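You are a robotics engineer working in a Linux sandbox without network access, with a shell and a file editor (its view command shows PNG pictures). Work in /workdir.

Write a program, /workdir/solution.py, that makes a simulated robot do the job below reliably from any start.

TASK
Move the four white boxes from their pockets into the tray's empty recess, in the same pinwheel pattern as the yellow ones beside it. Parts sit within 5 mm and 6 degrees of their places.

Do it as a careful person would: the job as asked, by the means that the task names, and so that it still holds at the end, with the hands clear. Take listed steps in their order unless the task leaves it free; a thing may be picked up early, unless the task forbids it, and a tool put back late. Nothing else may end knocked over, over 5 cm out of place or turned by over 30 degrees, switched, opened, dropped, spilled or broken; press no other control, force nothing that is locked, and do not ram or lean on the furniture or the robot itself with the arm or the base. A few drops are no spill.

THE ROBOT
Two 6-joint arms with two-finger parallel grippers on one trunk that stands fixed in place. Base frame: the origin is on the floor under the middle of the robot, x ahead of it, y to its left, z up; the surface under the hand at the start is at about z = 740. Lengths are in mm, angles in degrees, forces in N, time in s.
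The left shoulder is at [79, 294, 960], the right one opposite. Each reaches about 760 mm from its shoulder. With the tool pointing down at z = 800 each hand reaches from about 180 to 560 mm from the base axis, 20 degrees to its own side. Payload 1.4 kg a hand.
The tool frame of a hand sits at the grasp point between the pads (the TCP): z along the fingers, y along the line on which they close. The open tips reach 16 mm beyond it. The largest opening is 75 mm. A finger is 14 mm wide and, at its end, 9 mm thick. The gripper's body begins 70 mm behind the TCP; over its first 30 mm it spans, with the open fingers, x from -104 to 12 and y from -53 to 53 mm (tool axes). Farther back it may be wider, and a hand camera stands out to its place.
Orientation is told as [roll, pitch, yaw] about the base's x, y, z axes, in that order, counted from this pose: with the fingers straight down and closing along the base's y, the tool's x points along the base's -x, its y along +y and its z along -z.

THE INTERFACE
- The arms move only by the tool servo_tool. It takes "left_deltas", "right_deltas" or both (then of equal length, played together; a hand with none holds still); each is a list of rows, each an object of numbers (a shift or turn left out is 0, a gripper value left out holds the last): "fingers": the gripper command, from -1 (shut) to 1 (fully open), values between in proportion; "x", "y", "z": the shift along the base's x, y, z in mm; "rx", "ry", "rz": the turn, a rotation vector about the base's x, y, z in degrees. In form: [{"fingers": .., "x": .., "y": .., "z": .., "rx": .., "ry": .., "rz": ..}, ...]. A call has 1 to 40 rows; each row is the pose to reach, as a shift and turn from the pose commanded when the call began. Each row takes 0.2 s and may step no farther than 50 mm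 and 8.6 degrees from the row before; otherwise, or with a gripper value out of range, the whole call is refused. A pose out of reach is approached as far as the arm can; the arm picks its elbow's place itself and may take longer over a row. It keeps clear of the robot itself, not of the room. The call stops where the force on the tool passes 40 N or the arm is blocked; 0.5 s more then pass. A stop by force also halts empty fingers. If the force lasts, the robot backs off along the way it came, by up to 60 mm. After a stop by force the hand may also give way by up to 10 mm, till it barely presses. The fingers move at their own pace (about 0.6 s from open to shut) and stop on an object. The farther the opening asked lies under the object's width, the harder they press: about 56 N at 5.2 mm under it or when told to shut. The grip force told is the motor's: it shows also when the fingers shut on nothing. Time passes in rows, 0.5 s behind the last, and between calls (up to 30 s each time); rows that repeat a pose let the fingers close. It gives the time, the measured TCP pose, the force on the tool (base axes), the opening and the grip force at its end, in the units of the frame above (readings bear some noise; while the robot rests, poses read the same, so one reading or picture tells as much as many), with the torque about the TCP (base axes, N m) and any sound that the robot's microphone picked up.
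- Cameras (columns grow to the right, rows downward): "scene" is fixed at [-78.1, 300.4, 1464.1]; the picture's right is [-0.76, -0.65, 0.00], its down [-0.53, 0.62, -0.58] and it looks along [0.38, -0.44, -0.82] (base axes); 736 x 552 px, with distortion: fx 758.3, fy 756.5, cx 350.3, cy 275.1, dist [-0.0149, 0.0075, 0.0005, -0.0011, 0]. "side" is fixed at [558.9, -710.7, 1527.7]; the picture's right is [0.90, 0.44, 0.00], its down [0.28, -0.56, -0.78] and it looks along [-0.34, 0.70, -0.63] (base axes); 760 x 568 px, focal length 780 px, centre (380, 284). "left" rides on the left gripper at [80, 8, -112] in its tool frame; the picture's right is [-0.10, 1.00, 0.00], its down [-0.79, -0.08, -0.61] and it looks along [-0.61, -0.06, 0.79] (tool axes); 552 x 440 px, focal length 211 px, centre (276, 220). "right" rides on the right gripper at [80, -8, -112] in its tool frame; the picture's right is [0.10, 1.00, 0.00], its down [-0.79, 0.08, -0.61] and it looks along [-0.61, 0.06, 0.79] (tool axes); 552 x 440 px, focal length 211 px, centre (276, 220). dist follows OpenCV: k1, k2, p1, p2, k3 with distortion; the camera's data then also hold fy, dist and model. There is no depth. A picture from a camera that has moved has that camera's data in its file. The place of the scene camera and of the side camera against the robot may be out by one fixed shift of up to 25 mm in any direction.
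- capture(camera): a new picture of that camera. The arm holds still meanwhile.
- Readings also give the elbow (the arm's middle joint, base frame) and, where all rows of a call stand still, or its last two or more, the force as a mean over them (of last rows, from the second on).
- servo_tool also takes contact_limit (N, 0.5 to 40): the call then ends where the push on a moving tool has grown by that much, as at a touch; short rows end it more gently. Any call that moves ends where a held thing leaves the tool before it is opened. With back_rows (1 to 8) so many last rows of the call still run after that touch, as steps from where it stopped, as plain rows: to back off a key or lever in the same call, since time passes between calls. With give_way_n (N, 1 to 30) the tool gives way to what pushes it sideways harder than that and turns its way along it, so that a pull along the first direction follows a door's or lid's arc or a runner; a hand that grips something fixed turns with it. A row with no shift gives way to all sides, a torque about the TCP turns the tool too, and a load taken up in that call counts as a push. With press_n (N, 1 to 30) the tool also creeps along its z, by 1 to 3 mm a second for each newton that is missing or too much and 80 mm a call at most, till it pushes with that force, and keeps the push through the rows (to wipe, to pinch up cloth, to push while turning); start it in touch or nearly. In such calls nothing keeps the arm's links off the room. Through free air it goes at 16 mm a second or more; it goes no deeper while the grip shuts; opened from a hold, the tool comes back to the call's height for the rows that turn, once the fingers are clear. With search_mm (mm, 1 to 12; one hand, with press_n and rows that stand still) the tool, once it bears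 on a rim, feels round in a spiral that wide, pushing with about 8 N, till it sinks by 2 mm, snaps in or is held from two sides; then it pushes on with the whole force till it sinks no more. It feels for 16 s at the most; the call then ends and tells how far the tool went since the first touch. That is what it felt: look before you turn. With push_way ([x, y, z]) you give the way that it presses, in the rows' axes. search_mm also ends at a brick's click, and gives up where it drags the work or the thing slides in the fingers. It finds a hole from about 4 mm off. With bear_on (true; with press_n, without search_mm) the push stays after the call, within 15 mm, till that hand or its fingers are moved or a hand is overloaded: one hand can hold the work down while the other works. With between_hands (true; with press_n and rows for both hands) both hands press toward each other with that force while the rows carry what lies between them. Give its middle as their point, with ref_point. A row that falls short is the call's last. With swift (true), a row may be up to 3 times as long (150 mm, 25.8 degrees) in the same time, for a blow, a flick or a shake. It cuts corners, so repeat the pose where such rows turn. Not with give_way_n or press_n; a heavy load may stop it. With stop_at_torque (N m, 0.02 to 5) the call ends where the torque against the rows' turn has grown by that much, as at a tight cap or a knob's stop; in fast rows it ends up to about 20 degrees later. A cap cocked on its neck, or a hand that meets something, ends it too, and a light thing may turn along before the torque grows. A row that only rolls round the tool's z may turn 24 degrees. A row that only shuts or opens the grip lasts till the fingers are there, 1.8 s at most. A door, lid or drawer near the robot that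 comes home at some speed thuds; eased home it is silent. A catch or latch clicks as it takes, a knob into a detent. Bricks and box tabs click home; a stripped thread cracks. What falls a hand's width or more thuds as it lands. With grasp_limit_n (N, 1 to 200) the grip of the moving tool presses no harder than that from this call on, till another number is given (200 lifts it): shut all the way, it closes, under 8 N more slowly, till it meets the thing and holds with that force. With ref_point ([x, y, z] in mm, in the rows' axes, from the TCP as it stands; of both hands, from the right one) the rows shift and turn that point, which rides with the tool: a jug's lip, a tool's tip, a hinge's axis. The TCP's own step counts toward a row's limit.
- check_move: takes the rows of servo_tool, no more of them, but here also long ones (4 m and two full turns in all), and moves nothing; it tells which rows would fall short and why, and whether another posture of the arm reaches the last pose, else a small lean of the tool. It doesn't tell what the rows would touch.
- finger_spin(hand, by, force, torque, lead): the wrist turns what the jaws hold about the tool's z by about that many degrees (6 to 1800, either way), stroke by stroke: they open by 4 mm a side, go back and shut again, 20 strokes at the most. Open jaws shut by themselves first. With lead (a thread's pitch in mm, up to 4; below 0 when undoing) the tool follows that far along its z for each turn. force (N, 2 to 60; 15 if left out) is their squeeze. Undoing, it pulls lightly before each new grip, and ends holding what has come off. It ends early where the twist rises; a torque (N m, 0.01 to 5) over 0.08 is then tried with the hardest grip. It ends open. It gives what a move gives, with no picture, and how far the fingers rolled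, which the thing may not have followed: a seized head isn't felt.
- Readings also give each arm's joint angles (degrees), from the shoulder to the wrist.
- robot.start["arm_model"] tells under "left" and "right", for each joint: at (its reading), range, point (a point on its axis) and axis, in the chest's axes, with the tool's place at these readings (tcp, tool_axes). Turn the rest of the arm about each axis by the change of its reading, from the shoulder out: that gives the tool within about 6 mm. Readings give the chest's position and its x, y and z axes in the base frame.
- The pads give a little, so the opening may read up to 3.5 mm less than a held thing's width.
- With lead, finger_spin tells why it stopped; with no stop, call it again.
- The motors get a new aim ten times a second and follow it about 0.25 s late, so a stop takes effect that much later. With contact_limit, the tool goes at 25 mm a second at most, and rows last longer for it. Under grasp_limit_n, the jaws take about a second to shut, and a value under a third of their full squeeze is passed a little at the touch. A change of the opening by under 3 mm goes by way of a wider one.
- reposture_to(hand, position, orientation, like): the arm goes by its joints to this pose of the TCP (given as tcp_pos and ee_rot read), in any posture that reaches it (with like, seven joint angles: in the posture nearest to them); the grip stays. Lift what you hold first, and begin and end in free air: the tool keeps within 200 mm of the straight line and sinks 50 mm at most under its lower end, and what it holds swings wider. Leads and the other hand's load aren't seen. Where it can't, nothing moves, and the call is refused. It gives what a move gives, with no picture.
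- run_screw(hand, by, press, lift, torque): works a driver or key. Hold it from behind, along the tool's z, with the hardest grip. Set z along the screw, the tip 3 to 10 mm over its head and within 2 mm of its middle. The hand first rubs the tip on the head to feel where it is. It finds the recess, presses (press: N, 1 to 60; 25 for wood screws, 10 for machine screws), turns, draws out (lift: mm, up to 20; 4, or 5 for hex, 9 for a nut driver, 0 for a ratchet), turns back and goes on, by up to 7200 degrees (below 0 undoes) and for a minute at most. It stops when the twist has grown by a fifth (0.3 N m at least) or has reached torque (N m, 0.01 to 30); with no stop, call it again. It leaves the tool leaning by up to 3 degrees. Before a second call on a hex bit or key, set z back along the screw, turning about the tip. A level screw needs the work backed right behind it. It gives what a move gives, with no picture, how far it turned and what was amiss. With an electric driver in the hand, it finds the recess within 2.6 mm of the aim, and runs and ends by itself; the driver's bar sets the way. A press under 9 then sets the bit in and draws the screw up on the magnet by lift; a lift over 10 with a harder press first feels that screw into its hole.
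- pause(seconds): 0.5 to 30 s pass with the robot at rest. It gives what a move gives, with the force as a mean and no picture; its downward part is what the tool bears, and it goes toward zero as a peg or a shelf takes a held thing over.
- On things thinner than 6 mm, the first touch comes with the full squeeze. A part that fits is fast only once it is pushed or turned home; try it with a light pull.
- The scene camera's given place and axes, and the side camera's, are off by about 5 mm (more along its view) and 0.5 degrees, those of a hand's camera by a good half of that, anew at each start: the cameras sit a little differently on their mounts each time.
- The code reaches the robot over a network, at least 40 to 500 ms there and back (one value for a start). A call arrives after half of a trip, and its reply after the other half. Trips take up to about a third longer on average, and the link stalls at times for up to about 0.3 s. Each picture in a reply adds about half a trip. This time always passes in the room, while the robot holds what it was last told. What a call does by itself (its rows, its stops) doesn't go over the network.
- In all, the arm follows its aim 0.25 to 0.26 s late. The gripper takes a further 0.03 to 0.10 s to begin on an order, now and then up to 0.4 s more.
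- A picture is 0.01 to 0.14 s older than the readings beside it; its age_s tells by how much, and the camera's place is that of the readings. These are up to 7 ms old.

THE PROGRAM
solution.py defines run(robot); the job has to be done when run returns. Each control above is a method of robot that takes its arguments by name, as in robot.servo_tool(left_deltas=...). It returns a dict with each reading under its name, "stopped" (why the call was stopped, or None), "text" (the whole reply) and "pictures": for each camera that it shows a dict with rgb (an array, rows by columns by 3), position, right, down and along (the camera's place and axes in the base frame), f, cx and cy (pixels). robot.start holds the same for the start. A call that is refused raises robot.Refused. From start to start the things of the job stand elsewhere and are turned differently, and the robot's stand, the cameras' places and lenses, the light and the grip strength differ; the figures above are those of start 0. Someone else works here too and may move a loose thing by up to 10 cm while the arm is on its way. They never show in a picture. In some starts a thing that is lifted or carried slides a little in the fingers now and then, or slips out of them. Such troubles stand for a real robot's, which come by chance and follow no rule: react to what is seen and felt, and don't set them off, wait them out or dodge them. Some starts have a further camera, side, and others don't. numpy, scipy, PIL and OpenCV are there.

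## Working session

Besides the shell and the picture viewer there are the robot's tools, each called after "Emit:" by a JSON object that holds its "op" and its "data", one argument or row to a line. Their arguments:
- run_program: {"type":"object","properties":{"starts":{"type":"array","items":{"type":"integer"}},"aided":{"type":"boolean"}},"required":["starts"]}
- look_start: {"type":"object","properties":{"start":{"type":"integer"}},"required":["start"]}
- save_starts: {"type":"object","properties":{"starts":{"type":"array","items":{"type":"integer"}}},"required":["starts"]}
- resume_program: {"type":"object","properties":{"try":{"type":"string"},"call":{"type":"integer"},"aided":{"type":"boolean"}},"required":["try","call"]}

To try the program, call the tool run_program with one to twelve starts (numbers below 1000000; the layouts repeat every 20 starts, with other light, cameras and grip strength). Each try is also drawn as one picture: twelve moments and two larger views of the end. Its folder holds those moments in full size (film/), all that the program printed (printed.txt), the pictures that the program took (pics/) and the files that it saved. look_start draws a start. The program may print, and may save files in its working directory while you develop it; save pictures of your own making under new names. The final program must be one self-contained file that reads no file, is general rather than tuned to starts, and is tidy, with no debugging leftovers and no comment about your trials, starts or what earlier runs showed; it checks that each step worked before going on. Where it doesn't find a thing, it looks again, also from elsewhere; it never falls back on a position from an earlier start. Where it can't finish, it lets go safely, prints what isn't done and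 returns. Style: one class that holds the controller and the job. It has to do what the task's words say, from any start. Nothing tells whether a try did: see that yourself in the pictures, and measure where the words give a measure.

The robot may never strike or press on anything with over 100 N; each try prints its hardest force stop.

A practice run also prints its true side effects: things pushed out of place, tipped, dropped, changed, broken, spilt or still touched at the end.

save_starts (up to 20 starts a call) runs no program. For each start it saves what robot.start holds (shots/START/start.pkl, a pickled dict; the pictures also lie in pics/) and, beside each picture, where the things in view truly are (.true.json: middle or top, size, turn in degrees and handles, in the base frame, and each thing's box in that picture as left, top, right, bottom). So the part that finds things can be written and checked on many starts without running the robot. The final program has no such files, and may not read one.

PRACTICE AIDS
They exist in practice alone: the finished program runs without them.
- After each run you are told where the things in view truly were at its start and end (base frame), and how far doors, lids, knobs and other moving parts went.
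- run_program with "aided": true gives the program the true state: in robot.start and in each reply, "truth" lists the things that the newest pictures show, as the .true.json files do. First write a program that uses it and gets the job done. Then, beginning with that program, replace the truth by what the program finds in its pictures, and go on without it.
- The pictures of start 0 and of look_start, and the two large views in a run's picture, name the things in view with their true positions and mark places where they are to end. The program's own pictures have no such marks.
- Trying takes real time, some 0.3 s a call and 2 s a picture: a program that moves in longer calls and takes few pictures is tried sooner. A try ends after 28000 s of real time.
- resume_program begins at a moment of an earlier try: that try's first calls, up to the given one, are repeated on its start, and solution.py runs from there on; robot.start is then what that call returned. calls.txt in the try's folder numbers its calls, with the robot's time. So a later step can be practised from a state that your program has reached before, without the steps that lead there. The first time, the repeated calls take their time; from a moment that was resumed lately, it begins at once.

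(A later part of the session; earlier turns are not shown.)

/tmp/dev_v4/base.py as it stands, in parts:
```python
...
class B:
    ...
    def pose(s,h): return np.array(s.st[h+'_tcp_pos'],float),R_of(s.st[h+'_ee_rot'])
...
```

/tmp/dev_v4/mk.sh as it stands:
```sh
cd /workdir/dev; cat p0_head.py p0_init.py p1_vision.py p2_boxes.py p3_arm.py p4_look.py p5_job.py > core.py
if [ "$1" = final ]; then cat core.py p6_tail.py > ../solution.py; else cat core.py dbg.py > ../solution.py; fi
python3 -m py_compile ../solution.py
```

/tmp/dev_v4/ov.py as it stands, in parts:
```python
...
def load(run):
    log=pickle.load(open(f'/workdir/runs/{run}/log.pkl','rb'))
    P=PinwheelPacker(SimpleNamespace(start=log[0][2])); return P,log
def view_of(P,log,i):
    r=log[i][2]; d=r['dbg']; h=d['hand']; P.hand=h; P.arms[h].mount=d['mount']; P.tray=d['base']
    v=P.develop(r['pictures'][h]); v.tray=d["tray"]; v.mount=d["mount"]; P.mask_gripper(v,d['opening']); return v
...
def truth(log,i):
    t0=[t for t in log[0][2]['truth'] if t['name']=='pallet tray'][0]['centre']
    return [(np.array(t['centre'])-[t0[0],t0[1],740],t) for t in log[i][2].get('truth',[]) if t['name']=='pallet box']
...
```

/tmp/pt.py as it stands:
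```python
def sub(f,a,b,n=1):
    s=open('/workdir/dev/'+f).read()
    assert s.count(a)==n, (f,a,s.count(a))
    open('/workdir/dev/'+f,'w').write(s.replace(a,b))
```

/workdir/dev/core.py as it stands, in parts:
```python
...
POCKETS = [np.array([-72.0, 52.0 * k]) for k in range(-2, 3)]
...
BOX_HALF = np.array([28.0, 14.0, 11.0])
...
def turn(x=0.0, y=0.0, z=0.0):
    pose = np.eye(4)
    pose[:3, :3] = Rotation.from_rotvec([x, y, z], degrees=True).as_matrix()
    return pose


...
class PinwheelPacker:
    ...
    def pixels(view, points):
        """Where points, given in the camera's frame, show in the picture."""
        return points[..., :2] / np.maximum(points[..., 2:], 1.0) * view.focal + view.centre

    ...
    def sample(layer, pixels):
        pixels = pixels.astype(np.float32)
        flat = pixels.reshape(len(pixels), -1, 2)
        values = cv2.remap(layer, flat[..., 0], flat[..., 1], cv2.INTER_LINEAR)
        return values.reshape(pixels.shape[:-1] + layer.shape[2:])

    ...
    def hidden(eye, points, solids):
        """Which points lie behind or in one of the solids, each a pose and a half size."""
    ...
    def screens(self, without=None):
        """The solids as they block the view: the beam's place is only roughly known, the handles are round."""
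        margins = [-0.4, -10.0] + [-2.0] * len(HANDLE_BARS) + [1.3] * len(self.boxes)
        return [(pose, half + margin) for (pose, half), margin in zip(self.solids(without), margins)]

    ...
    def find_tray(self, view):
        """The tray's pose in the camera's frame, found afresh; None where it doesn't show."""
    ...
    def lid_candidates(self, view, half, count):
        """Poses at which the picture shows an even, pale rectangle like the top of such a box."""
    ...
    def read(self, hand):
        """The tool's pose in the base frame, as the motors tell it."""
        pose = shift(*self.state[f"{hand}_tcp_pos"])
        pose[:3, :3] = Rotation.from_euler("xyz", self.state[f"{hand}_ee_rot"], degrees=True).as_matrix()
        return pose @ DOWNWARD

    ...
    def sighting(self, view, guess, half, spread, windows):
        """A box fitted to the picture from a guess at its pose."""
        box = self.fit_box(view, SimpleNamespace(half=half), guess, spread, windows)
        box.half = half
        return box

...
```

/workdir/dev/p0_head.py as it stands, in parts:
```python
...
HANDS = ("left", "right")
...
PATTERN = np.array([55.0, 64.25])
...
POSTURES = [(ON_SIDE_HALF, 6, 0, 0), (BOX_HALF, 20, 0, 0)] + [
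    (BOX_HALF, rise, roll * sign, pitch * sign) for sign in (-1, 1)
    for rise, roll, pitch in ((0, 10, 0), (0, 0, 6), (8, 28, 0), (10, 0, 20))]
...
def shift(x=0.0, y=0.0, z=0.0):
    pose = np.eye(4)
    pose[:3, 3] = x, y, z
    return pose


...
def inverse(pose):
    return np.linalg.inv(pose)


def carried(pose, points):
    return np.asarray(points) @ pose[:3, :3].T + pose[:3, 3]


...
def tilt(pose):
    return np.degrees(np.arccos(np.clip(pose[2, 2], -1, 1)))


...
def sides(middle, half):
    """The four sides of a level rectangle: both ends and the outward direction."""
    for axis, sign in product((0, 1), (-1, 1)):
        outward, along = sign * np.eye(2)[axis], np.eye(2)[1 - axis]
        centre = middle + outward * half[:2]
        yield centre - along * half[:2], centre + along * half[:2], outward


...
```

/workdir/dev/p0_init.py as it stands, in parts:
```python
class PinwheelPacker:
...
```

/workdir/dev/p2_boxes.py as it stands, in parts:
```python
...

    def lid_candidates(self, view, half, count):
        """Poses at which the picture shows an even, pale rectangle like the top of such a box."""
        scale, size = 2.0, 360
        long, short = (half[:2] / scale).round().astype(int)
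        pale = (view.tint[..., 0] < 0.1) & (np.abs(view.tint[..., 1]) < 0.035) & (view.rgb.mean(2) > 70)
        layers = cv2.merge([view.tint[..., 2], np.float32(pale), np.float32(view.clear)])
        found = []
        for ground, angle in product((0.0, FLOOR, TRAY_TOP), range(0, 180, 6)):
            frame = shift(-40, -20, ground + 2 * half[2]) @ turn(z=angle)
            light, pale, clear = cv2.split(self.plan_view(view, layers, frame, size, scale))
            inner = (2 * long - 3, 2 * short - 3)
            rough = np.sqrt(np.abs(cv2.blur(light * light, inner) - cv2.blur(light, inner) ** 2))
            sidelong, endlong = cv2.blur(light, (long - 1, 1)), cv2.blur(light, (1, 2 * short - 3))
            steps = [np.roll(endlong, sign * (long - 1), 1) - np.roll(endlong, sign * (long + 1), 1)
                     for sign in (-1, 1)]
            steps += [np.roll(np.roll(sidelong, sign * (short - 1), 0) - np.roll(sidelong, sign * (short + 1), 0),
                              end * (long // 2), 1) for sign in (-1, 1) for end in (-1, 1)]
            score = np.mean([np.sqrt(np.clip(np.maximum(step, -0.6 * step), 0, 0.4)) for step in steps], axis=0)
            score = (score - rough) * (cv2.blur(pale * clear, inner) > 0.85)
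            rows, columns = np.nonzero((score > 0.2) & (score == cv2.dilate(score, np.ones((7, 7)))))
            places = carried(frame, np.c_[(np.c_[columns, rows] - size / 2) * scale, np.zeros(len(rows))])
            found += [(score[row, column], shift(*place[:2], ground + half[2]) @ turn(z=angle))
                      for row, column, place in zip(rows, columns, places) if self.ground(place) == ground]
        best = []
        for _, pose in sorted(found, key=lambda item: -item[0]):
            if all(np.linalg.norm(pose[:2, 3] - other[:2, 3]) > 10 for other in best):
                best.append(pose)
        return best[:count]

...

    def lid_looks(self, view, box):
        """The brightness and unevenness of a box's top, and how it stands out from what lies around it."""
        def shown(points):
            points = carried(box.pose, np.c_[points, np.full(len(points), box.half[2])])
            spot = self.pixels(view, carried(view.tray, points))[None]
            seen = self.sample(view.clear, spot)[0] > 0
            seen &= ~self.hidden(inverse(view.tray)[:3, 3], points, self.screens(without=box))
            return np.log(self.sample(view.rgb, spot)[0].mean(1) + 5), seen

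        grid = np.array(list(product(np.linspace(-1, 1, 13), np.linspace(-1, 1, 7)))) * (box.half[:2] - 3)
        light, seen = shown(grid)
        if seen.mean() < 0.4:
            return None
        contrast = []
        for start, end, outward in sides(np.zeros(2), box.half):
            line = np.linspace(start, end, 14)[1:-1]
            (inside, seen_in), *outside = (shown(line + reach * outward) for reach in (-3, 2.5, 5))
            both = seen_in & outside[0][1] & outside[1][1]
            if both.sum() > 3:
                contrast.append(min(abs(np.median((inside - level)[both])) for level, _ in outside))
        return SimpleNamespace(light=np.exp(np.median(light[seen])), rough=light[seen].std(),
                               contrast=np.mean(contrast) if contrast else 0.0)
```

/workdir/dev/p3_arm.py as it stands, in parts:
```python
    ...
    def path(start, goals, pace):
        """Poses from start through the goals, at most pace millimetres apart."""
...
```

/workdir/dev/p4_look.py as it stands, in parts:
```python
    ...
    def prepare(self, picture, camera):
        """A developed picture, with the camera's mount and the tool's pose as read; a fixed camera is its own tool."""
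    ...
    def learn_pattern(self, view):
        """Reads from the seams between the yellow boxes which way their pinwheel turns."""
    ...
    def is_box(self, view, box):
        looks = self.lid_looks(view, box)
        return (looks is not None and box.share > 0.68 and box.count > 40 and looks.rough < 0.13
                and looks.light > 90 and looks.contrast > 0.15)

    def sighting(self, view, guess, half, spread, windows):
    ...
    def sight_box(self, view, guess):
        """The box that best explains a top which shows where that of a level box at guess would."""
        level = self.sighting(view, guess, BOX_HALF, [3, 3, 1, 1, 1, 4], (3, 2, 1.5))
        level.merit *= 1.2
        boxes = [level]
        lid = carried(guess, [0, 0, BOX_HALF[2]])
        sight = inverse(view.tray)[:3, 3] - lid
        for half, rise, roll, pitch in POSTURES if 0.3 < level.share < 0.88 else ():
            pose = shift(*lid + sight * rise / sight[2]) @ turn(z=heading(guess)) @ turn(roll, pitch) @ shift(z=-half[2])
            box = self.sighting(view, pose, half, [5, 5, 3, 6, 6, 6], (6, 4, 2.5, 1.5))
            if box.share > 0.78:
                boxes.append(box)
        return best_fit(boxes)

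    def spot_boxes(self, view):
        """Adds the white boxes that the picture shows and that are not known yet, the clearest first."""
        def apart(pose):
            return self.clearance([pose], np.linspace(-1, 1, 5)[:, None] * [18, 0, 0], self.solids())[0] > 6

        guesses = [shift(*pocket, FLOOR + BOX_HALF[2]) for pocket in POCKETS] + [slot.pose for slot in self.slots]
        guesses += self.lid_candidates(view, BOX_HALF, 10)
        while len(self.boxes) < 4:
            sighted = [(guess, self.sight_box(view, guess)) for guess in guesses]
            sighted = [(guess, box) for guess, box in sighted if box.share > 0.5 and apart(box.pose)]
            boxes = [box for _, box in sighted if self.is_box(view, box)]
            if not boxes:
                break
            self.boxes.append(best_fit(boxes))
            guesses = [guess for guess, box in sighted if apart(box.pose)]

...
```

```bash
cd /workdir/dev; pkill -f t14.py; cat t4.py; cat > t15.py <<'EOF'
"""features of true boxes and phantoms"""
from ov import *
import time,glob,os,json
def feats(P,view,box):
    def shown(points):
        points = carried(box.pose, np.c_[points, np.full(len(points), box.half[2])])
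        spot = P.pixels(view, carried(view.tray, points))[None]
        seen = P.sample(view.clear, spot)[0] > 0
        seen &= ~P.hidden(inverse(view.tray)[:3, 3], points, P.screens(without=box))
        return np.log(P.sample(view.rgb, spot)[0].mean(1) + 5), seen
    grid = np.array(list(product(np.linspace(-1, 1, 13), np.linspace(-1, 1, 7)))) * (box.half[:2] - 3)
    light, seen = shown(grid)
    if seen.mean()<0.4: return None
    A=np.c_[grid,np.ones(len(grid))][seen]; res=light[seen]-A@np.linalg.lstsq(A,light[seen],rcond=None)[0]
    con=[]
    for start, end, outward in sides(np.zeros(2), box.half):
        line = np.linspace(start, end, 14)[1:-1]
        (inside, seen_in), *outside = (shown(line + reach * outward) for reach in (-3, 2.5, 5))
        both = seen_in & outside[0][1] & outside[1][1]
        con.append([np.median((inside-l)[both]) if both.sum()>3 else np.nan for l,_ in outside])
    pts=carried(shift(*PATTERN,29),[[x,y,0] for x,y in ((28,-14),(14,28),(-28,14),(-14,-28),(28,14),(-14,28),(-28,-14),(14,-28))])
    yel=np.median(P.sample(view.rgb,P.pixels(view,carried(view.tray,pts))[None])[0,:,0])
    return dict(light=np.exp(np.median(light[seen])),rough=light[seen].std(),res=res.std(),con=np.array(con),yel=yel)
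def views():
    for run in sorted(os.listdir('../runs')):
        if run<'008' or not os.path.exists(f'../runs/{run}/log.pkl') or run[:3] in('011','012','013','014','015'): continue
        P,log=load(run); last=-99
        for i,(n,kw,r) in enumerate(log):
            if 'dbg' not in r or not r.get('truth') or r['dbg']['opening']<70: continue
            v=view_of(P,log,i)
            if inverse(v.mount@v.tray)[2,3]<85: continue
            W=[(w,t['yaw']+90,t['tilt']) for w,t in truth(log,i) if not (abs(w[0]-55)<40 and abs(w[1]-64)<40)]
            yield f'{run}/{i}',P,v,W
    for s in list(range(20))+list(range(200,220)):
        st=pickle.load(open(f'../shots/{s}/start.pkl','rb')); P=PinwheelPacker(SimpleNamespace(start=st))
        tr={}
        for f in glob.glob(f'../shots/{s}/pics/*.true.json'):
            j=json.load(open(f)); j=j if isinstance(j,list) else j.get('things',j)
            for t in j: tr[t['name'],tuple(t['centre'])]=t
        t0=[t for t in tr.values() if t['name']=='pallet tray'][0]['centre']; P.tray=shift(t0[0],t0[1],740)
        W=[(np.array(t['centre'])-[t0[0],t0[1],740],t['yaw']+90,t['tilt']) for t in tr.values() if t['name']=='pallet box']
        W=[x for x in W if not (abs(x[0][0]-55)<40 and abs(x[0][1]-64)<40)]
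        for h in HANDS:
            v=P.prepare(st['pictures'][h],h); P.boxes=[]; v.tray=P.find_tray(v)
            if v.tray is not None: yield f'shot{s}/{h}',P,v,W
out=[];V=[]
for name,P,v,W in views():
    P.held=None; V.append((name,P.tray,P.hand,v,W))
pickle.dump(V,open('/tmp/views.pkl','wb')); print(len(V))
EOF
export OMP_NUM_THREADS=1 OPENBLAS_NUM_THREADS=1; time python3 t15.py; ls -la /tmp/views.pkl
```

```text
from off import *
import time
from multiprocessing import Pool
def job(s):
    st=pickle.load(open(f'/workdir/shots/{s}/start.pkl','rb')); v=make(st)
    th=[t for f in glob.glob(f'/workdir/shots/{s}/pics/*.true.json') for t in json.load(open(f))['things']]
    tr=np.array([t for t in th if t['name']=='pallet tray'][0]['centre']); tr[2]=740
    W=np.unique([np.array(t['centre'])-tr for t in th if t['name']=='pallet box' and not(t['centre'][0]>tr[0] and t['centre'][1]>tr[1])],axis=0)
    out=[]
    for h in HANDS:
        view=v.develop(st['pictures'][h]); v.calibrate(view,h,st[h+'_opening']); v.mask_gripper(view,h,st[h+'_opening'])
        p=v.find_tray(view)
        if p is None: continue
        view.tray=p; t=time.time(); hit=set()
        ym=view.tint[...,0]>.25; yl=np.percentile(view.rgb[ym][:,0],70)
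        for rank,c in enumerate(v.lid_candidates(view,BOX_HALF,12)):
            b=SimpleNamespace(pose=c,half=BOX_HALF)
            q,sh,n=v.fit_box(view,b,[4,4,1,1,1,5],(3,2,1.5)); L=v.lid_looks(view,b,q)
            if L is None: continue
            d=np.linalg.norm(W[:,:2]-q[:2,3],axis=1); ok=d.min()<5
            if ok: hit.add(d.argmin())
            out.append((ok,s,h,rank,q[:3,3].round(0),round(d.min(),1),sh,n,L.light/yl,L.rough,L.warmth,L.green,L.contrast))
        if len(hit)<4: print('missed',s,h,[W[i].tolist() for i in range(len(W)) if i not in hit],round(time.time()-t,1))
    return out
if __name__=='__main__':
    R=sum(Pool(2).map(job,range(20)),[]); pickle.dump(R,open('t4.pkl','wb'))
    for ok in (True,False):
        A=np.array([[r[3],r[5],r[6],r[7],r[8],r[9],r[10],r[11],abs(r[12]).mean(),r[12].mean(),np.sort(abs(r[12]))[1]] for r in R if r[0]==ok])
        print(ok,len(A),'rank d share n light rough warm green |c| c c2'); print(np.percentile(A,[0,2,10,50,90,98,100],axis=0).round(3).astype(str))
172
-rw-r--r-- 1 agent agent 1044561077 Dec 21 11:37 /tmp/views.pkl
real	6m56.016s
user	6m34.295s
sys	0m30.961s
```

```bash
cd /workdir/dev; python3 - <<'EOF'
import pickle,os
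from core import *
V=pickle.load(open('/tmp/views.pkl','rb')); os.makedirs('/tmp/views',exist_ok=True)
for name,tray,hand,v,W in V:
    v.rgb=v.rgb.astype(np.float16); v.tint=v.tint.astype(np.float16)
    pickle.dump((name,tray,hand,v,W),open('/tmp/views/'+name.replace('/','_')+'.pkl','wb'))
os.remove('/tmp/views.pkl')
EOF
cat > vw.py <<'EOF'
from ov import *
import glob,time
P=PinwheelPacker(SimpleNamespace(start=pickle.load(open('/workdir/shots/0/start.pkl','rb'))))
def get(f):
    name,P.tray,P.hand,v,W=pickle.load(open(f,'rb')); v.rgb=v.rgb.astype(np.float32); v.tint=v.tint.astype(np.float32); P.boxes=[]; P.held=None
    return name,v,W
FILES=sorted(glob.glob('/tmp/views/*.pkl'))
EOF
sed -n '/^def feats/,/^def views/p' t15.py | head -n -1 > /tmp/feats.py
cat > t16.py <<'EOF'
from vw import *
exec(open('/tmp/feats.py').read())
from multiprocessing import Pool
def job(f):
    name,v,W=get(f); out=[]
    real=[SimpleNamespace(pose=shift(*w)@turn(z=y),half=BOX_HALF) for w,y,t in W if t<3]
    for b in real:
        P.boxes=[]
        s=P.sighting(v,b.pose,BOX_HALF,[3,3,1,1,1,4],(3,2,1.5)); ft=feats(P,v,s)
        if ft: out.append(dict(ft,kind='true',name=name,pos=s.pose[:3,3],share=s.share,count=s.count,e=np.linalg.norm(s.pose[:3,3]-b.pose[:3,3])))
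    t=time.process_time(); C=P.lid_candidates(v,BOX_HALF,10); t=time.process_time()-t
    for g in [shift(*p,18) for p in POCKETS]+C:
        s=P.sighting(v,g,BOX_HALF,[3,3,1,1,1,4],(3,2,1.5)); e=min([np.linalg.norm(w[:2]-s.pose[:2,3]) for w,_,_ in W]+[999])
        ft=feats(P,v,s)
        if ft and e>8 and s.share>0.55 and s.count>30: out.append(dict(ft,kind='ph',name=name,pos=s.pose[:3,3],share=s.share,count=s.count,e=e,t=t))
    return out
if __name__=='__main__':
    R=sum(Pool(2).map(job,FILES,4),[]); pickle.dump(R,open('/tmp/feats.pkl','wb'))
EOF
export OMP_NUM_THREADS=1 OPENBLAS_NUM_THREADS=1; ls /tmp/views | wc -l; time python3 t16.py
```

```text
172
real	4m51.298s
user	9m18.552s
sys	0m3.318s
```

```bash
cd /workdir/dev; cat > t17.py <<'EOF'
import pickle,numpy as np,warnings
warnings.simplefilter('ignore')
np.set_printoptions(precision=2,suppress=True,linewidth=200)
R=pickle.load(open('/tmp/feats.pkl','rb'))
for r in R:
    c=r['con']; m=np.where(np.abs(c[:,0])<np.abs(c[:,1]),c[:,0],c[:,1]); r['m']=m
    r['abs']=np.nanmean(np.abs(m)); r['sgn']=np.nanmean(m); r['rel']=r['light']/r['yel']; r['pos_']=np.nanmean(np.maximum(m,0))
K=['share','count','light','rel','rough','res','abs','sgn','pos_']
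T=[r for r in R if r['kind']=='true' and r['share']>0.68 and r['count']>35 and r['e']<4]
F=[r for r in R if r['kind']=='ph' and r['share']>0.68 and r['count']>35]
print(len([r for r in R if r['kind']=='true']),len(T),len(F),K, np.median([r['t'] for r in F]))
for S in (T,F): print(np.nanpercentile([[r[k] for k in K] for r in S],[0,1,3,10,50,90,97,99,100],axis=0))
def show(r): print(r['name'],r['pos'].round(),f"e{r['e']:.0f}",np.array([r[k] for k in K]),r['m'])
print('weak true'); [show(r) for r in T if r['sgn']<0.15 or r['res']>0.09 or r['rel']<0.7]
print('strong ph'); [show(r) for r in F if r['abs']>0.13 and r['res']<0.12 and r['rel']>0.6 and r['e']>25]
EOF
python3 t17.py | cut -c1-190 | head -120
```

```text
537 522 95 ['share', 'count', 'light', 'rel', 'rough', 'res', 'abs', 'sgn', 'pos_'] 2.345281775000018
[[  0.71  39.    96.36   0.84   0.     0.     0.08   0.02   0.08]
 [  0.78  44.   115.27   0.9    0.01   0.     0.24   0.21   0.23]
 [  0.81  50.   127.48   0.97   0.01   0.     0.31   0.29   0.3 ]
 [  0.85  65.   143.39   1.03   0.01   0.01   0.38   0.37   0.38]
 [  0.93  77.   183.65   1.41   0.02   0.01   0.61   0.61   0.61]
 [  1.    85.   234.3    4.25   0.06   0.02   0.81   0.81   0.81]
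 [  1.    87.   249.47   5.13   0.1    0.04   0.92   0.92   0.92]
 [  1.    90.   258.89   5.51   0.14   0.05   0.97   0.97   0.97]
 [  1.    93.   259.75   6.37   0.16   0.08   1.07   1.07   1.07]]
[[  0.68  41.    82.43   0.56   0.01   0.01   0.01  -0.35   0.  ]
 [  0.68  41.    89.81   0.59   0.04   0.03   0.01  -0.32   0.  ]
 [  0.68  46.    92.45   0.63   0.04   0.03   0.01  -0.25   0.  ]
 [  0.69  48.4  104.04   0.69   0.07   0.04   0.06  -0.17   0.  ]
 [  0.75  59.   158.37   1.18   0.12   0.09   0.16  -0.07   0.01]
 [  0.94  72.   240.53   2.4    0.21   0.15   0.39   0.38   0.38]
 [  1.    80.   258.31   3.23   0.31   0.24   0.48   0.48   0.48]
 [  1.    80.06 259.27   4.68   0.32   0.24   0.63   0.63   0.63]
 [  1.    81.   259.47   4.91   0.32   0.24   0.73   0.73   0.73]]
weak true
008_start9/145 [ 25. -79.  19.] e1 [  0.84  67.   258.9    1.84   0.01   0.01   0.08   0.08   0.08] [0.02 0.06 0.05 0.18]
009_start0/156 [ 28. -80.  17.] e1 [  0.93  74.   232.86   1.78   0.01   0.     0.11   0.11   0.11] [0.11 0.01 0.1  0.2 ]
009_start1/160 [ 25. -79.  18.] e1 [  0.97  78.   215.53   1.66   0.03   0.01   0.13   0.13   0.13] [0.02 0.15 0.06 0.27]
shot0/left [-73.  52.  18.] e1 [  0.84  61.   180.04   1.22   0.04   0.01   0.19   0.02   0.11] [-0.22  0.12 -0.11  0.31]
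strong ph
008_start2/3 [ -76. -100.   18.] e101 [  0.72  63.   162.85   3.19   0.18   0.11   0.17  -0.17   0.  ] [-0.05 -0.25 -0.36 -0.03]
008_start2/39 [  44. -316.   11.] e179 [  0.81  58.   132.72   2.68   0.12   0.11   0.73   0.73   0.73] [1.08  nan 0.95 0.15]
010_start102/166 [-74. -51.  18.] e45 [  0.79  58.   144.42   3.26   0.19   0.09   0.13  -0.13   0.  ] [-0.15 -0.12 -0.26  0.  ]
010_start102/314 [-74. -51.  18.] e44 [  0.77  56.   154.57   3.22   0.2    0.09   0.13  -0.13   0.  ] [-0.16 -0.14 -0.23  0.  ]
010_start102/323 [-73. -51.  18.] e43 [  0.82  41.   195.47   1.68   0.2    0.1    0.24  -0.24   0.  ] [  nan -0.58 -0.11 -0.05]
010_start102/379 [-73. -52.  18.] e43 [  0.83  55.   153.61   1.21   0.11   0.08   0.21  -0.21   0.  ] [-0.14 -0.51 -0.13 -0.07]
010_start102/381 [  41. -283.   11.] e191 [  0.69  59.   156.37   0.89   0.07   0.04   0.29   0.27   0.28] [-0.04   nan  0.82  0.02]
010_start102/416 [  45. -305.   11.] e213 [  0.7   56.   117.69   0.9    0.15   0.04   0.29   0.22   0.25] [ 0.01  0.01 -0.15  0.99]
010_start102/462 [  41. -283.   11.] e191 [  0.69  59.   163.19   0.91   0.08   0.04   0.29   0.26   0.28] [-0.04   nan  0.8   0.03]
010_start102/487 [  45. -325.   11.] e233 [  0.72  54.   166.26   0.98   0.08   0.06   0.35   0.32   0.33] [ 0.51 -0.06  0.67  0.16]
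010_start102/569 [-74.  -2.  18.] e69 [  0.8   70.   129.44   1.24   0.19   0.12   0.16  -0.16   0.  ] [-0.06 -0.31 -0.1  -0.17]
010_start102/569 [71. -9. 23.] e44 [  0.68  41.   113.58   1.09   0.08   0.06   0.2   -0.08   0.06] [ 0.01  0.16 -0.42   nan]
010_start102/623 [  42. -283.   11.] e191 [  0.73  63.   163.53   0.9    0.08   0.04   0.29   0.27   0.28] [-0.03   nan  0.82  0.03]
010_start107/252 [-73.  50.  18.] e75 [  1.    80.   111.76   1.07   0.09   0.08   0.16  -0.16   0.  ] [-0.15 -0.18 -0.08 -0.22]
shot10/right [  44. -281.   11.] e211 [  0.7   48.   152.85   1.08   0.07   0.03   0.27   0.25   0.26] [ 0.01 -0.04  0.75  0.28]
shot11/left [ -68. -306.   11.] e202 [ 0.7  54.   90.28  0.64  0.17  0.07  0.37  0.17  0.27] [-0.01 -0.01 -0.37  1.08]
shot14/left [-75. 104.  18.] e52 [  0.93  68.   109.56   1.06   0.18   0.1    0.19  -0.17   0.01] [-0.08 -0.45 -0.19  0.04]
shot15/left [-75. 107.  18.] e55 [  0.87  76.   165.68   1.49   0.2    0.09   0.13  -0.13   0.  ] [-0.02 -0.28 -0.22  0.01]
shot16/left [-75. -48.  18.] e48 [  0.69  60.   102.     0.77   0.15   0.08   0.13  -0.11   0.01] [ 0.05 -0.14 -0.33 -0.01]
shot16/right [-80.  77.  23.] e26 [ 0.7  65.   92.73  0.62  0.08  0.06  0.32 -0.32  0.  ] [-0.15 -0.27 -0.71 -0.12]
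shot17/left [-74. 105.  18.] e53 [ 0.77 56.   99.98  0.74  0.14  0.08  0.14 -0.13  0.  ] [ 0.01 -0.37  0.01 -0.18]
shot1/left [-75. 104.  18.] e52 [  0.85  62.   139.66   1.07   0.19   0.1    0.16  -0.15   0.01] [-0.05 -0.38 -0.19  0.02]
shot1/right [ -75. -106.   18.] e54 [  0.85  74.   115.44   0.87   0.18   0.09   0.2   -0.2    0.  ] [-0.1  -0.43 -0.09 -0.17]
shot200/right [ -74. -106.   18.] e54 [ 0.75 65.   99.03  0.67  0.11  0.08  0.16 -0.12  0.02] [-0.1  -0.23  0.07 -0.23]
shot201/left [-75. 104.  18.] e52 [  0.97  71.   168.35   1.05   0.17   0.11   0.18  -0.18   0.  ] [-0.09 -0.44 -0.17 -0.01]
shot205/right [ -84. -285.   11.] e122 [  0.69  51.   144.5    4.66   0.12   0.07   0.29   0.26   0.28] [-0.03 -0.02  0.64  0.46]
shot207/right [ -74. -107.   18.] e55 [  0.82  71.   107.67   0.8    0.16   0.09   0.17  -0.13   0.02] [-0.04 -0.3   0.07 -0.27]
shot208/left [-75. 104.  18.] e52 [  0.95  69.   121.68   1.04   0.17   0.1    0.17  -0.16   0.  ] [-0.06 -0.39 -0.19  0.01]
shot208/right [-78.  77.  23.] e26 [ 0.71 51.   94.51  0.77  0.04  0.04  0.16 -0.16  0.  ] [-0.03 -0.03 -0.53 -0.04]
shot209/left [-203.    3.   11.] e95 [  0.69  52.   197.77   1.1    0.07   0.05   0.35   0.35   0.35] [0.02 0.09 0.19 1.09]
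shot216/left [-75. -48.  18.] e48 [  0.76  66.   111.89   0.67   0.11   0.1    0.16  -0.14   0.01] [-0.01 -0.17 -0.42  0.02]
shot217/left [-74. 105.  18.] e53 [  0.77  56.   109.7    0.87   0.15   0.08   0.15  -0.15   0.  ] [-0.02 -0.33 -0.09 -0.15]
shot2/left [-76. 103.  18.] e52 [  0.84  61.   125.24   0.72   0.16   0.11   0.18  -0.18   0.  ] [-0.04 -0.46 -0.21 -0.02]
shot7/right [ -74. -106.   18.] e54 [ 0.86 75.   82.43  0.99  0.12  0.08  0.14 -0.14  0.  ] [-0.1  -0.19 -0.02 -0.24]
shot8/right [-74.  -4.  18.] e48 [ 0.75 65.   91.18  0.73  0.13  0.08  0.18 -0.11  0.03] [ 0.11 -0.33  0.03 -0.26]
shot9/left [-76. 104.  18.] e78 [  0.71  57.   109.15   0.77   0.14   0.09   0.17  -0.16   0.  ] [ 0.02 -0.41 -0.19 -0.05]
shot9/right [ -75. -107.   18.] e55 [  0.93  81.   134.36   0.77   0.16   0.12   0.21  -0.2    0.01] [-0.1  -0.48  0.03 -0.25]
```

```bash
cd /workdir/dev; cat /tmp/pt.py; cat > /tmp/patch3.py <<'EOF'
import sys; sys.path.insert(0,'/tmp')
from pt import sub
sub('p2_boxes.py','''    def lid_looks(self, view, box):
        """The brightness and unevenness of a box's top, and how it stands out from what lies around it."""
''','''    def lid_looks(self, view, box):
        """How blotchy a box's top is, apart from even shading, and by how much it outshines what lies around it."""
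''')
sub('p2_boxes.py','''        if seen.mean() < 0.4:
            return None
        contrast = []
''','''        if seen.mean() < 0.4:
            return SimpleNamespace(rough=1.0, contrast=0.0)
        plane = np.c_[grid, np.ones(len(grid))][seen]
        blotches = light[seen] - plane @ np.linalg.lstsq(plane, light[seen], rcond=None)[0]
        contrast = []
''')
sub('p2_boxes.py','''                contrast.append(min(abs(np.median((inside - level)[both])) for level, _ in outside))
        return SimpleNamespace(light=np.exp(np.median(light[seen])), rough=light[seen].std(),
                               contrast=np.mean(contrast) if contrast else 0.0)
''','''                contrast.append(max(0.0, min(np.median((inside - level)[both]) for level, _ in outside)))
        return SimpleNamespace(rough=blotches.std(), contrast=np.mean(contrast) if contrast else 0.0)
''')
sub('p4_look.py','''        return (looks is not None and box.share > 0.68 and box.count > 40 and looks.rough < 0.13
                and looks.light > 90 and looks.contrast > 0.15)
''','''        return box.share > 0.75 and box.count > 35 and looks.rough < 0.065 and looks.contrast > 0.05 + looks.rough
''')
sub('p4_look.py','''        boxes = [level]
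        lid = carried''','''        if not 0.3 < level.share < 0.88 or self.lid_looks(view, level).contrast < 0.08:
            return level
        boxes = [level]
        lid = carried''')
sub('p4_look.py','''in POSTURES if 0.3 < level.share < 0.88 else ():''','''in POSTURES:''')
sub('p2_boxes.py','''    def lid_candidates(self, view, half, count):
        """Poses at which the picture shows an even, pale rectangle like the top of such a box."""
        scale, size = 2.0, 360
        long, short = (half[:2] / scale).round().astype(int)
''','''    def lid_candidates(self, view):
        """Poses of level boxes at which the picture shows an even, pale rectangle like their top."""
        scale, size = 2.0, 360
        long, short = (BOX_HALF[:2] / scale).round().astype(int)
''')
sub('p2_boxes.py','ground + 2 * half[2])','ground + 2 * BOX_HALF[2])')
sub('p2_boxes.py','ground + half[2])','ground + BOX_HALF[2])')
sub('p2_boxes.py','return best[:count]','return best[:10]')
sub('p4_look.py','self.lid_candidates(view, BOX_HALF, 10)','self.lid_candidates(view)')
EOF
python3 /tmp/patch3.py && sh mk.sh && cat > t18.py <<'EOF'
from vw import *
from multiprocessing import Pool
def job(f):
    name,v,W=get(f); P.slots=[]; P.learn_pattern(v); t=time.process_time(); P.spot_boxes(v); t=time.process_time()-t; out=[]
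    for b in P.boxes:
        e=[np.linalg.norm(w-b.pose[:3,3]) for w,_,_ in W]; k=int(np.argmin(e)) if e else None; L=P.lid_looks(v,b)
        if k is None or e[k]>3.5 or abs(tilt(b.pose)-W[k][2]%90)>4 or b.half is not BOX_HALF: out.append(f"   {b.pose[:3,3].round()} tilt {tilt(b.pose):.0f} side {int(b.half is not BOX_HALF)} sh {b.share:.2f} n {b.count} r {L.rough:.2f} c {L.contrast:.2f} true {k is not None and (W[k][0],W[k][2])}")
    for w,y,tl in W:
        u=P.pixels(v,carried(v.tray,w)).round().astype(int)
        if all(np.linalg.norm(w-b.pose[:3,3])>7 for b in P.boxes) and 25<u[0]<527 and 25<u[1]<415 and v.clear[u[1],u[0]]: out.append(f'   MISSED {w} {tl} {u}')
    if out: print(name,f'{t:.1f}s',len(P.boxes),'\n'+'\n'.join(out),flush=True)
    return t
if __name__=='__main__':
    F=[f for f in FILES if any(a in f for a in sys.argv[1:])]
    print(np.percentile(Pool(2).map(job,F,2),[50,90,100]))
EOF
export OMP_NUM_THREADS=1 OPENBLAS_NUM_THREADS=1; time timeout 560 python3 t18.py _start | cut -c1-170
```

```text
def sub(f,a,b,n=1):
    s=open('/workdir/dev/'+f).read()
    assert s.count(a)==n, (f,a,s.count(a))
    open('/workdir/dev/'+f,'w').write(s.replace(a,b))
008_start2/187 8.8s 4 
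   [ 80. -50.  21.] tilt 2 side 0 sh 1.00 n 80 r 0.03 c 0.32 true (array([ 82., -49.,  18.]), 0)
008_start3/166 8.7s 4 
   [ 82. -51.  21.] tilt 1 side 0 sh 1.00 n 76 r 0.04 c 0.35 true (array([ 83., -50.,  18.]), 0)
008_start3/3 9.1s 4 
   [-71. -52.  19.] tilt 5 side 0 sh 0.95 n 80 r 0.01 c 0.64 true (array([-72., -52.,  18.]), 0)
008_start9/145 9.9s 3 
   [ 69. -92.  16.] tilt 9 side 0 sh 0.99 n 71 r 0.01 c 0.47 true (array([ 68., -90.,  18.]), 0)
   MISSED [ 82. -48.  18.] 0 [286 182]
009_start17/154 8.2s 4 
   [ 82. -50.  22.] tilt 0 side 0 sh 1.00 n 75 r 0.03 c 0.34 true (array([ 85., -48.,  18.]), 0)
009_start4/171 10.6s 4 
   [ 82. -50.  23.] tilt 1 side 0 sh 0.96 n 72 r 0.04 c 0.32 true (array([ 85., -48.,  18.]), 0)
010_start102/164 6.5s 3 
   [  5. -80.  26.] tilt 1 side 1 sh 0.89 n 85 r 0.01 c 0.61 true (array([  4., -80.,  25.]), 90)
   MISSED [-33. -35.  25.] 90 [276 113]
010_start102/168 4.7s 3 
   [-33. -35.  26.] tilt 1 side 1 sh 0.99 n 94 r 0.01 c 0.45 true (array([-33., -35.,  25.]), 90)
010_start102/166 5.2s 3 
   [  5. -80.  27.] tilt 2 side 1 sh 0.94 n 89 r 0.01 c 0.69 true (array([  4., -80.,  25.]), 90)
   MISSED [-33. -35.  25.] 90 [279 187]
010_start102/311 4.9s 3 
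   [  5. -75.  25.] tilt 2 side 1 sh 0.96 n 81 r 0.00 c 0.52 true (array([  5., -75.,  25.]), 90)
010_start102/317 5.5s 2 
   [-33. -35.  26.] tilt 1 side 1 sh 0.99 n 94 r 0.01 c 0.46 true (array([-33., -35.,  25.]), 90)
010_start102/314 5.1s 3 
   [  6. -75.  27.] tilt 2 side 1 sh 0.94 n 89 r 0.01 c 0.64 true (array([  5., -75.,  25.]), 90)
   MISSED [-33. -35.  25.] 90 [280 187]
010_start102/320 6.0s 2 
   [  5. -75.  27.] tilt 1 side 1 sh 0.99 n 83 r 0.01 c 0.73 true (array([  5., -75.,  25.]), 90)
   [-33. -35.  26.] tilt 1 side 1 sh 0.93 n 71 r 0.01 c 0.66 true (array([-33., -35.,  25.]), 90)
010_start102/323 7.6s 4 
   [  6. -75.  25.] tilt 2 side 1 sh 0.99 n 72 r 0.01 c 0.59 true (array([  5., -75.,  25.]), 90)
   [-33. -35.  25.] tilt 1 side 1 sh 0.99 n 72 r 0.00 c 0.59 true (array([-33., -35.,  25.]), 90)
010_start102/329 5.3s 4 
   [  5. -75.  26.] tilt 0 side 1 sh 0.96 n 91 r 0.01 c 0.70 true (array([  5., -75.,  25.]), 90)
   [-33. -36.  25.] tilt 0 side 1 sh 0.95 n 90 r 0.00 c 0.63 true (array([-33., -35.,  25.]), 90)
010_start102/332 4.9s 1 
   [ 11. -76.  23.] tilt 8 side 0 sh 0.93 n 86 r 0.02 c 0.59 true (array([  5., -75.,  25.]), 90)
   MISSED [-33. -35.  25.] 90 [301 225]
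010_start102/326 8.4s 4 
   [-32. -35.  26.] tilt 0 side 1 sh 0.95 n 90 r 0.02 c 0.55 true (array([-33., -35.,  25.]), 90)
   [  6. -75.  26.] tilt 1 side 1 sh 0.89 n 82 r 0.01 c 0.62 true (array([  5., -75.,  25.]), 90)
010_start102/335 4.0s 3 
   [  6. -75.  24.] tilt 2 side 1 sh 0.93 n 78 r 0.00 c 0.61 true (array([  5., -75.,  25.]), 90)
010_start102/375 6.9s 1 
   MISSED [ 85. -51.  18.] 0 [319 252]
   MISSED [  5. -75.  25.] 90 [316 218]
   MISSED [-33. -36.  25.] 90 [348 199]
010_start102/373 9.3s 3 
   [  9. -76.  23.] tilt 12 side 0 sh 0.91 n 84 r 0.01 c 0.59 true (array([  5., -75.,  25.]), 90)
   MISSED [-33. -36.  25.] 90 [283 182]
010_start102/377 8.1s 4 
   [  4. -75.  26.] tilt 1 side 1 sh 0.93 n 88 r 0.01 c 0.66 true (array([  5., -75.,  25.]), 90)
   [-39. -34.  32.] tilt 11 side 0 sh 0.91 n 85 r 0.01 c 0.61 true (array([-33., -36.,  25.]), 90)
   MISSED [-33. -36.  25.] 90 [179 150]
010_start102/379 9.8s 4 
   [-32. -35.  24.] tilt 3 side 1 sh 0.96 n 91 r 0.01 c 0.56 true (array([-33., -36.,  25.]), 90)
   [  6. -75.  25.] tilt 2 side 1 sh 0.99 n 83 r 0.01 c 0.58 true (array([  5., -75.,  25.]), 90)
010_start102/416 7.7s 3 
   [-47. -66.  25.] tilt 2 side 1 sh 0.96 n 81 r 0.02 c 0.66 true (array([-48., -66.,  25.]), 90)
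   MISSED [  6. -75.  25.] 90 [265 178]
010_start102/419 8.8s 3 
   [  7. -75.  25.] tilt 2 side 1 sh 0.99 n 83 r 0.01 c 0.57 true (array([  6., -75.,  25.]), 90)
   MISSED [-48. -66.  25.] 90 [271 107]
010_start102/381 10.5s 4 
   [  6. -75.  26.] tilt 1 side 1 sh 0.99 n 94 r 0.01 c 0.63 true (array([  5., -75.,  25.]), 90)
   [  38. -284.   21.] tilt 23 side 0 sh 0.82 n 69 r 0.06 c 0.36 true (array([ 69., -94.,  18.]), 0)
   MISSED [-33. -36.  25.] 90 [428 130]
010_start102/422 6.8s 2 
   MISSED [  6. -75.  25.] 90 [248 212]
   MISSED [-48. -66.  25.] 90 [256 179]
010_start102/428 10.9s 4 
   [-47. -66.  26.] tilt 1 side 1 sh 0.98 n 93 r 0.01 c 0.68 true (array([-48., -66.,  25.]), 90)
   [  6. -75.  26.] tilt 1 side 1 sh 0.97 n 92 r 0.01 c 0.70 true (array([  6., -75.,  25.]), 90)
010_start102/425 9.5s 2 
   [-47. -66.  26.] tilt 2 side 1 sh 1.00 n 86 r 0.03 c 0.44 true (array([-48., -66.,  25.]), 90)
   MISSED [ 85. -51.  18.] 0 [320 252]
   MISSED [  6. -75.  25.] 90 [317 218]
010_start102/431 8.9s 3 
   [  7. -75.  25.] tilt 3 side 1 sh 0.99 n 83 r 0.01 c 0.58 true (array([  6., -75.,  25.]), 90)
   MISSED [-48. -66.  25.] 90 [279 108]
010_start102/434 7.5s 4 
   [  6. -75.  26.] tilt 2 side 1 sh 0.97 n 92 r 0.01 c 0.60 true (array([  6., -75.,  25.]), 90)
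   [  39. -284.   22.] tilt 24 side 0 sh 0.80 n 68 r 0.06 c 0.36 true (array([ 69., -94.,  18.]), 0)
   MISSED [-48. -66.  25.] 90 [408 112]
010_start102/441 4.5s 2 
   [ 11. -75.  23.] tilt 8 side 0 sh 0.97 n 89 r 0.02 c 0.56 true (array([  6., -75.,  25.]), 90)
   [-46. -66.  26.] tilt 2 side 1 sh 0.95 n 80 r 0.01 c 0.60 true (array([-48., -66.,  25.]), 90)
010_start102/438 6.0s 3 
   [  5. -75.  26.] tilt 1 side 1 sh 0.98 n 93 r 0.01 c 0.70 true (array([  6., -75.,  25.]), 90)
   MISSED [-48. -66.  25.] 90 [ 81 115]
010_start102/444 5.5s 3 
   [  6. -75.  24.] tilt 1 side 1 sh 0.98 n 82 r 0.00 c 0.61 true (array([  6., -75.,  25.]), 90)
010_start102/452 6.5s 4 
   [  5. -74.  26.] tilt 1 side 1 sh 0.97 n 92 r 0.01 c 0.60 true (array([  6., -75.,  25.]), 90)
   [-49. -65.  25.] tilt 0 side 1 sh 0.96 n 89 r 0.01 c 0.59 true (array([-48., -66.,  25.]), 90)
010_start102/456 10.7s 2 
   [-47. -66.  26.] tilt 2 side 1 sh 0.99 n 84 r 0.03 c 0.42 true (array([-48., -66.,  25.]), 90)
   MISSED [ 85. -51.  18.] 0 [321 253]
   MISSED [  6. -75.  25.] 90 [318 219]
010_start102/454 10.4s 4 
   [-46. -66.  25.] tilt 2 side 1 sh 0.99 n 83 r 0.01 c 0.54 true (array([-48., -66.,  25.]), 90)
   [  9. -76.  23.] tilt 12 side 0 sh 0.98 n 81 r 0.01 c 0.61 true (array([  6., -75.,  25.]), 90)
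010_start102/458 9.3s 4 
   [-47. -66.  26.] tilt 1 side 1 sh 0.96 n 91 r 0.01 c 0.68 true (array([-48., -66.,  25.]), 90)
   [  5. -75.  26.] tilt 0 side 1 sh 0.94 n 89 r 0.01 c 0.70 true (array([  6., -75.,  25.]), 90)
010_start102/460 7.7s 3 
   [  7. -75.  24.] tilt 1 side 1 sh 0.99 n 83 r 0.01 c 0.58 true (array([  6., -75.,  25.]), 90)
   MISSED [-48. -66.  25.] 90 [279 108]
010_start102/466 5.8s 3 
   [  5. -75.  26.] tilt 0 side 1 sh 0.95 n 90 r 0.01 c 0.70 true (array([  6., -75.,  25.]), 90)
   MISSED [-48. -66.  25.] 90 [ 81 114]
010_start102/469 5.0s 2 
   [-46. -66.  26.] tilt 2 side 1 sh 0.96 n 81 r 0.01 c 0.58 true (array([-48., -66.,  25.]), 90)
   [ 11. -76.  23.] tilt 8 side 0 sh 0.96 n 78 r 0.02 c 0.57 true (array([  6., -75.,  25.]), 90)
010_start102/472 4.2s 3 
   [  6. -74.  23.] tilt 2 side 1 sh 0.95 n 80 r 0.00 c 0.62 true (array([  6., -75.,  25.]), 90)
010_start102/462 11.2s 4 
   [  6. -74.  25.] tilt 1 side 1 sh 0.96 n 91 r 0.01 c 0.61 true (array([  6., -75.,  25.]), 90)
   [  39. -284.   21.] tilt 24 side 0 sh 0.80 n 67 r 0.06 c 0.36 true (array([ 69., -94.,  18.]), 0)
   MISSED [-48. -66.  25.] 90 [408 114]
010_start102/485 8.7s 3 
   [-47. -66.  25.] tilt 2 side 1 sh 0.96 n 81 r 0.01 c 0.53 true (array([-48., -66.,  25.]), 90)
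   MISSED [  6. -75.  25.] 90 [246 205]
010_start102/487 9.3s 2 
   [-47. -66.  26.] tilt 2 side 1 sh 1.00 n 85 r 0.03 c 0.43 true (array([-48., -66.,  25.]), 90)
   MISSED [ 85. -51.  18.] 0 [321 252]
   MISSED [  6. -75.  25.] 90 [318 219]
010_start102/491 10.2s 3 
   [  7. -75.  25.] tilt 3 side 1 sh 0.99 n 83 r 0.01 c 0.57 true (array([  6., -75.,  25.]), 90)
   MISSED [-48. -66.  25.] 90 [280 109]
010_start102/489 10.6s 4 
   [-47. -66.  26.] tilt 1 side 1 sh 0.96 n 91 r 0.01 c 0.68 true (array([-48., -66.,  25.]), 90)
   [  6. -75.  26.] tilt 1 side 1 sh 0.94 n 89 r 0.01 c 0.71 true (array([  6., -75.,  25.]), 90)
010_start102/497 6.7s 3 
   [  5. -75.  26.] tilt 0 side 1 sh 0.96 n 91 r 0.01 c 0.70 true (array([  6., -75.,  25.]), 90)
   MISSED [-48. -66.  25.] 90 [ 82 113]
010_start102/493 13.1s 3 
   [  6. -75.  26.] tilt 1 side 1 sh 0.99 n 94 r 0.01 c 0.61 true (array([  6., -75.,  25.]), 90)
   MISSED [-48. -66.  25.] 90 [405 115]
010_start102/500 6.6s 2 
   [ 11. -76.  24.] tilt 8 side 0 sh 0.95 n 87 r 0.02 c 0.57 true (array([  6., -75.,  25.]), 90)
   [-46. -66.  25.] tilt 3 side 1 sh 0.98 n 82 r 0.01 c 0.59 true (array([-48., -66.,  25.]), 90)
010_start102/525 8.3s 4 
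   [-47. -66.  25.] tilt 2 side 1 sh 0.99 n 83 r 0.01 c 0.53 true (array([-48., -66.,  25.]), 90)
   [  8. -76.  24.] tilt 11 side 0 sh 0.91 n 84 r 0.01 c 0.60 true (array([  6., -75.,  25.]), 90)
010_start102/503 5.8s 3 
   [  6. -74.  23.] tilt 2 side 1 sh 0.94 n 79 r 0.00 c 0.63 true (array([  6., -75.,  25.]), 90)
010_start102/527 8.9s 2 
   [-47. -66.  25.] tilt 2 side 1 sh 0.98 n 83 r 0.03 c 0.42 true (array([-48., -66.,  25.]), 90)
   MISSED [ 85. -51.  18.] 0 [321 253]
   MISSED [  6. -75.  25.] 90 [318 219]
010_start102/569 8.9s 4 
   [-49. -66.  25.] tilt 2 side 1 sh 0.98 n 82 r 0.01 c 0.52 true (array([-49., -66.,  25.]), 90)
   [  6. -76.  24.] tilt 15 side 0 sh 0.90 n 83 r 0.01 c 0.61 true (array([  6., -75.,  25.]), 90)
010_start102/571 6.4s 3 
   [  7. -75.  26.] tilt 2 side 1 sh 0.95 n 90 r 0.01 c 0.64 true (array([  6., -75.,  25.]), 90)
   MISSED [-49. -66.  25.] 90 [257 176]
010_start102/573 4.5s 2 
   [-48. -65.  25.] tilt 2 side 1 sh 1.00 n 88 r 0.02 c 0.48 true (array([-49., -66.,  25.]), 90)
010_start102/584 5.8s 2 
   [-48. -65.  25.] tilt 1 side 1 sh 0.97 n 86 r 0.02 c 0.47 true (array([-49., -66.,  25.]), 90)
010_start102/580 11.0s 3 
   [  7. -76.  23.] tilt 15 side 0 sh 0.93 n 77 r 0.01 c 0.60 true (array([  6., -75.,  25.]), 90)
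   MISSED [-49. -66.  25.] 90 [274 126]
010_start102/582 5.8s 3 
   [  8. -76.  23.] tilt 12 side 0 sh 0.96 n 72 r 0.01 c 0.62 true (array([  6., -75.,  25.]), 90)
   MISSED [-49. -66.  25.] 90 [255 178]
010_start102/613 9.6s 4 
   [  6. -75.  25.] tilt 2 side 1 sh 0.95 n 80 r 0.01 c 0.57 true (array([  6., -75.,  25.]), 90)
   [-49. -66.  26.] tilt 1 side 1 sh 1.00 n 73 r 0.01 c 0.54 true (array([-49., -66.,  25.]), 90)
010_start102/615 8.9s 3 
   [  8. -75.  23.] tilt 11 side 0 sh 0.90 n 83 r 0.02 c 0.56 true (array([  6., -75.,  25.]), 90)
   MISSED [-49. -66.  25.] 90 [257 175]
010_start102/619 9.4s 4 
   [-50. -66.  26.] tilt 1 side 1 sh 0.99 n 94 r 0.01 c 0.67 true (array([-49., -66.,  25.]), 90)
   [  4. -75.  26.] tilt 1 side 1 sh 0.97 n 92 r 0.01 c 0.70 true (array([  6., -75.,  25.]), 90)
010_start102/617 10.4s 3 
   [-48. -66.  26.] tilt 3 side 1 sh 0.94 n 81 r 0.03 c 0.45 true (array([-49., -66.,  25.]), 90)
   MISSED [  6. -75.  25.] 90 [315 219]
010_start102/621 9.2s 3 
   [  6. -75.  25.] tilt 1 side 1 sh 0.98 n 82 r 0.01 c 0.57 true (array([  6., -75.,  25.]), 90)
   MISSED [-49. -66.  25.] 90 [280 107]
010_start102/643 8.4s 3 
   [  8. -76.  24.] tilt 11 side 0 sh 0.98 n 81 r 0.02 c 0.55 true (array([  6., -75.,  25.]), 90)
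   MISSED [-49. -66.  25.] 90 [257 177]
010_start102/623 12.3s 3 
   [  6. -75.  26.] tilt 0 side 1 sh 0.95 n 90 r 0.01 c 0.61 true (array([  6., -75.,  25.]), 90)
   MISSED [-49. -66.  25.] 90 [408 112]
010_start102/645 7.1s 2 
   [-49. -65.  26.] tilt 2 side 1 sh 1.00 n 86 r 0.04 c 0.43 true (array([-49., -66.,  25.]), 90)
   MISSED [ 85. -51.  18.] 0 [321 253]
   MISSED [  6. -75.  25.] 90 [318 219]
010_start102/641 9.8s 4 
   [-51. -65.  25.] tilt 0 side 1 sh 0.97 n 92 r 0.01 c 0.59 true (array([-49., -66.,  25.]), 90)
   [  4. -74.  26.] tilt 1 side 1 sh 0.96 n 91 r 0.01 c 0.59 true (array([  6., -75.,  25.]), 90)
010_start102/697 6.7s 4 
   [  7. -74.  26.] tilt 2 side 1 sh 0.98 n 80 r 0.04 c 0.49 true (array([  6., -74.,  25.]), 90)
010_start103/3 8.5s 4 
   [ -71. -105.   18.] tilt 5 side 0 sh 0.97 n 87 r 0.01 c 0.62 true (array([ -72., -104.,   18.]), 0)
010_start103/168 8.6s 4 
   [ 29. -78.  16.] tilt 6 side 0 sh 0.99 n 71 r 0.01 c 0.55 true (array([ 29., -80.,  18.]), 0)
010_start107/252 8.8s 4 
   [ 67. -86.  18.] tilt 8 side 0 sh 0.96 n 44 r 0.01 c 0.55 true (array([ 70., -85.,  18.]), 0)
010_start109/110 10.3s 4 
   [-58. -50.  23.] tilt 9 side 0 sh 0.91 n 68 r 0.01 c 0.63 true (array([-58., -52.,  21.]), 5)
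010_start108/3 9.6s 4 
   [ -72. -103.   19.] tilt 4 side 0 sh 0.94 n 85 r 0.01 c 0.66 true (array([ -72., -104.,   18.]), 0)
010_start109/196 10.0s 3 
   MISSED [ 85. -48.  18.] 0 [284 180]
010_start109/22 6.7s 2 
   [-58. -51.  22.] tilt 0 side 0 sh 0.95 n 63 r 0.01 c 0.33 true (array([-58., -52.,  21.]), 5)
010_start109/3 7.8s 4 
   [-71. -52.  19.] tilt 5 side 0 sh 0.96 n 81 r 0.01 c 0.66 true (array([-72., -52.,  18.]), 0)
[ 7.83 10.43 13.13]
real	6m35.378s
user	12m49.376s
sys	0m2.124s
```

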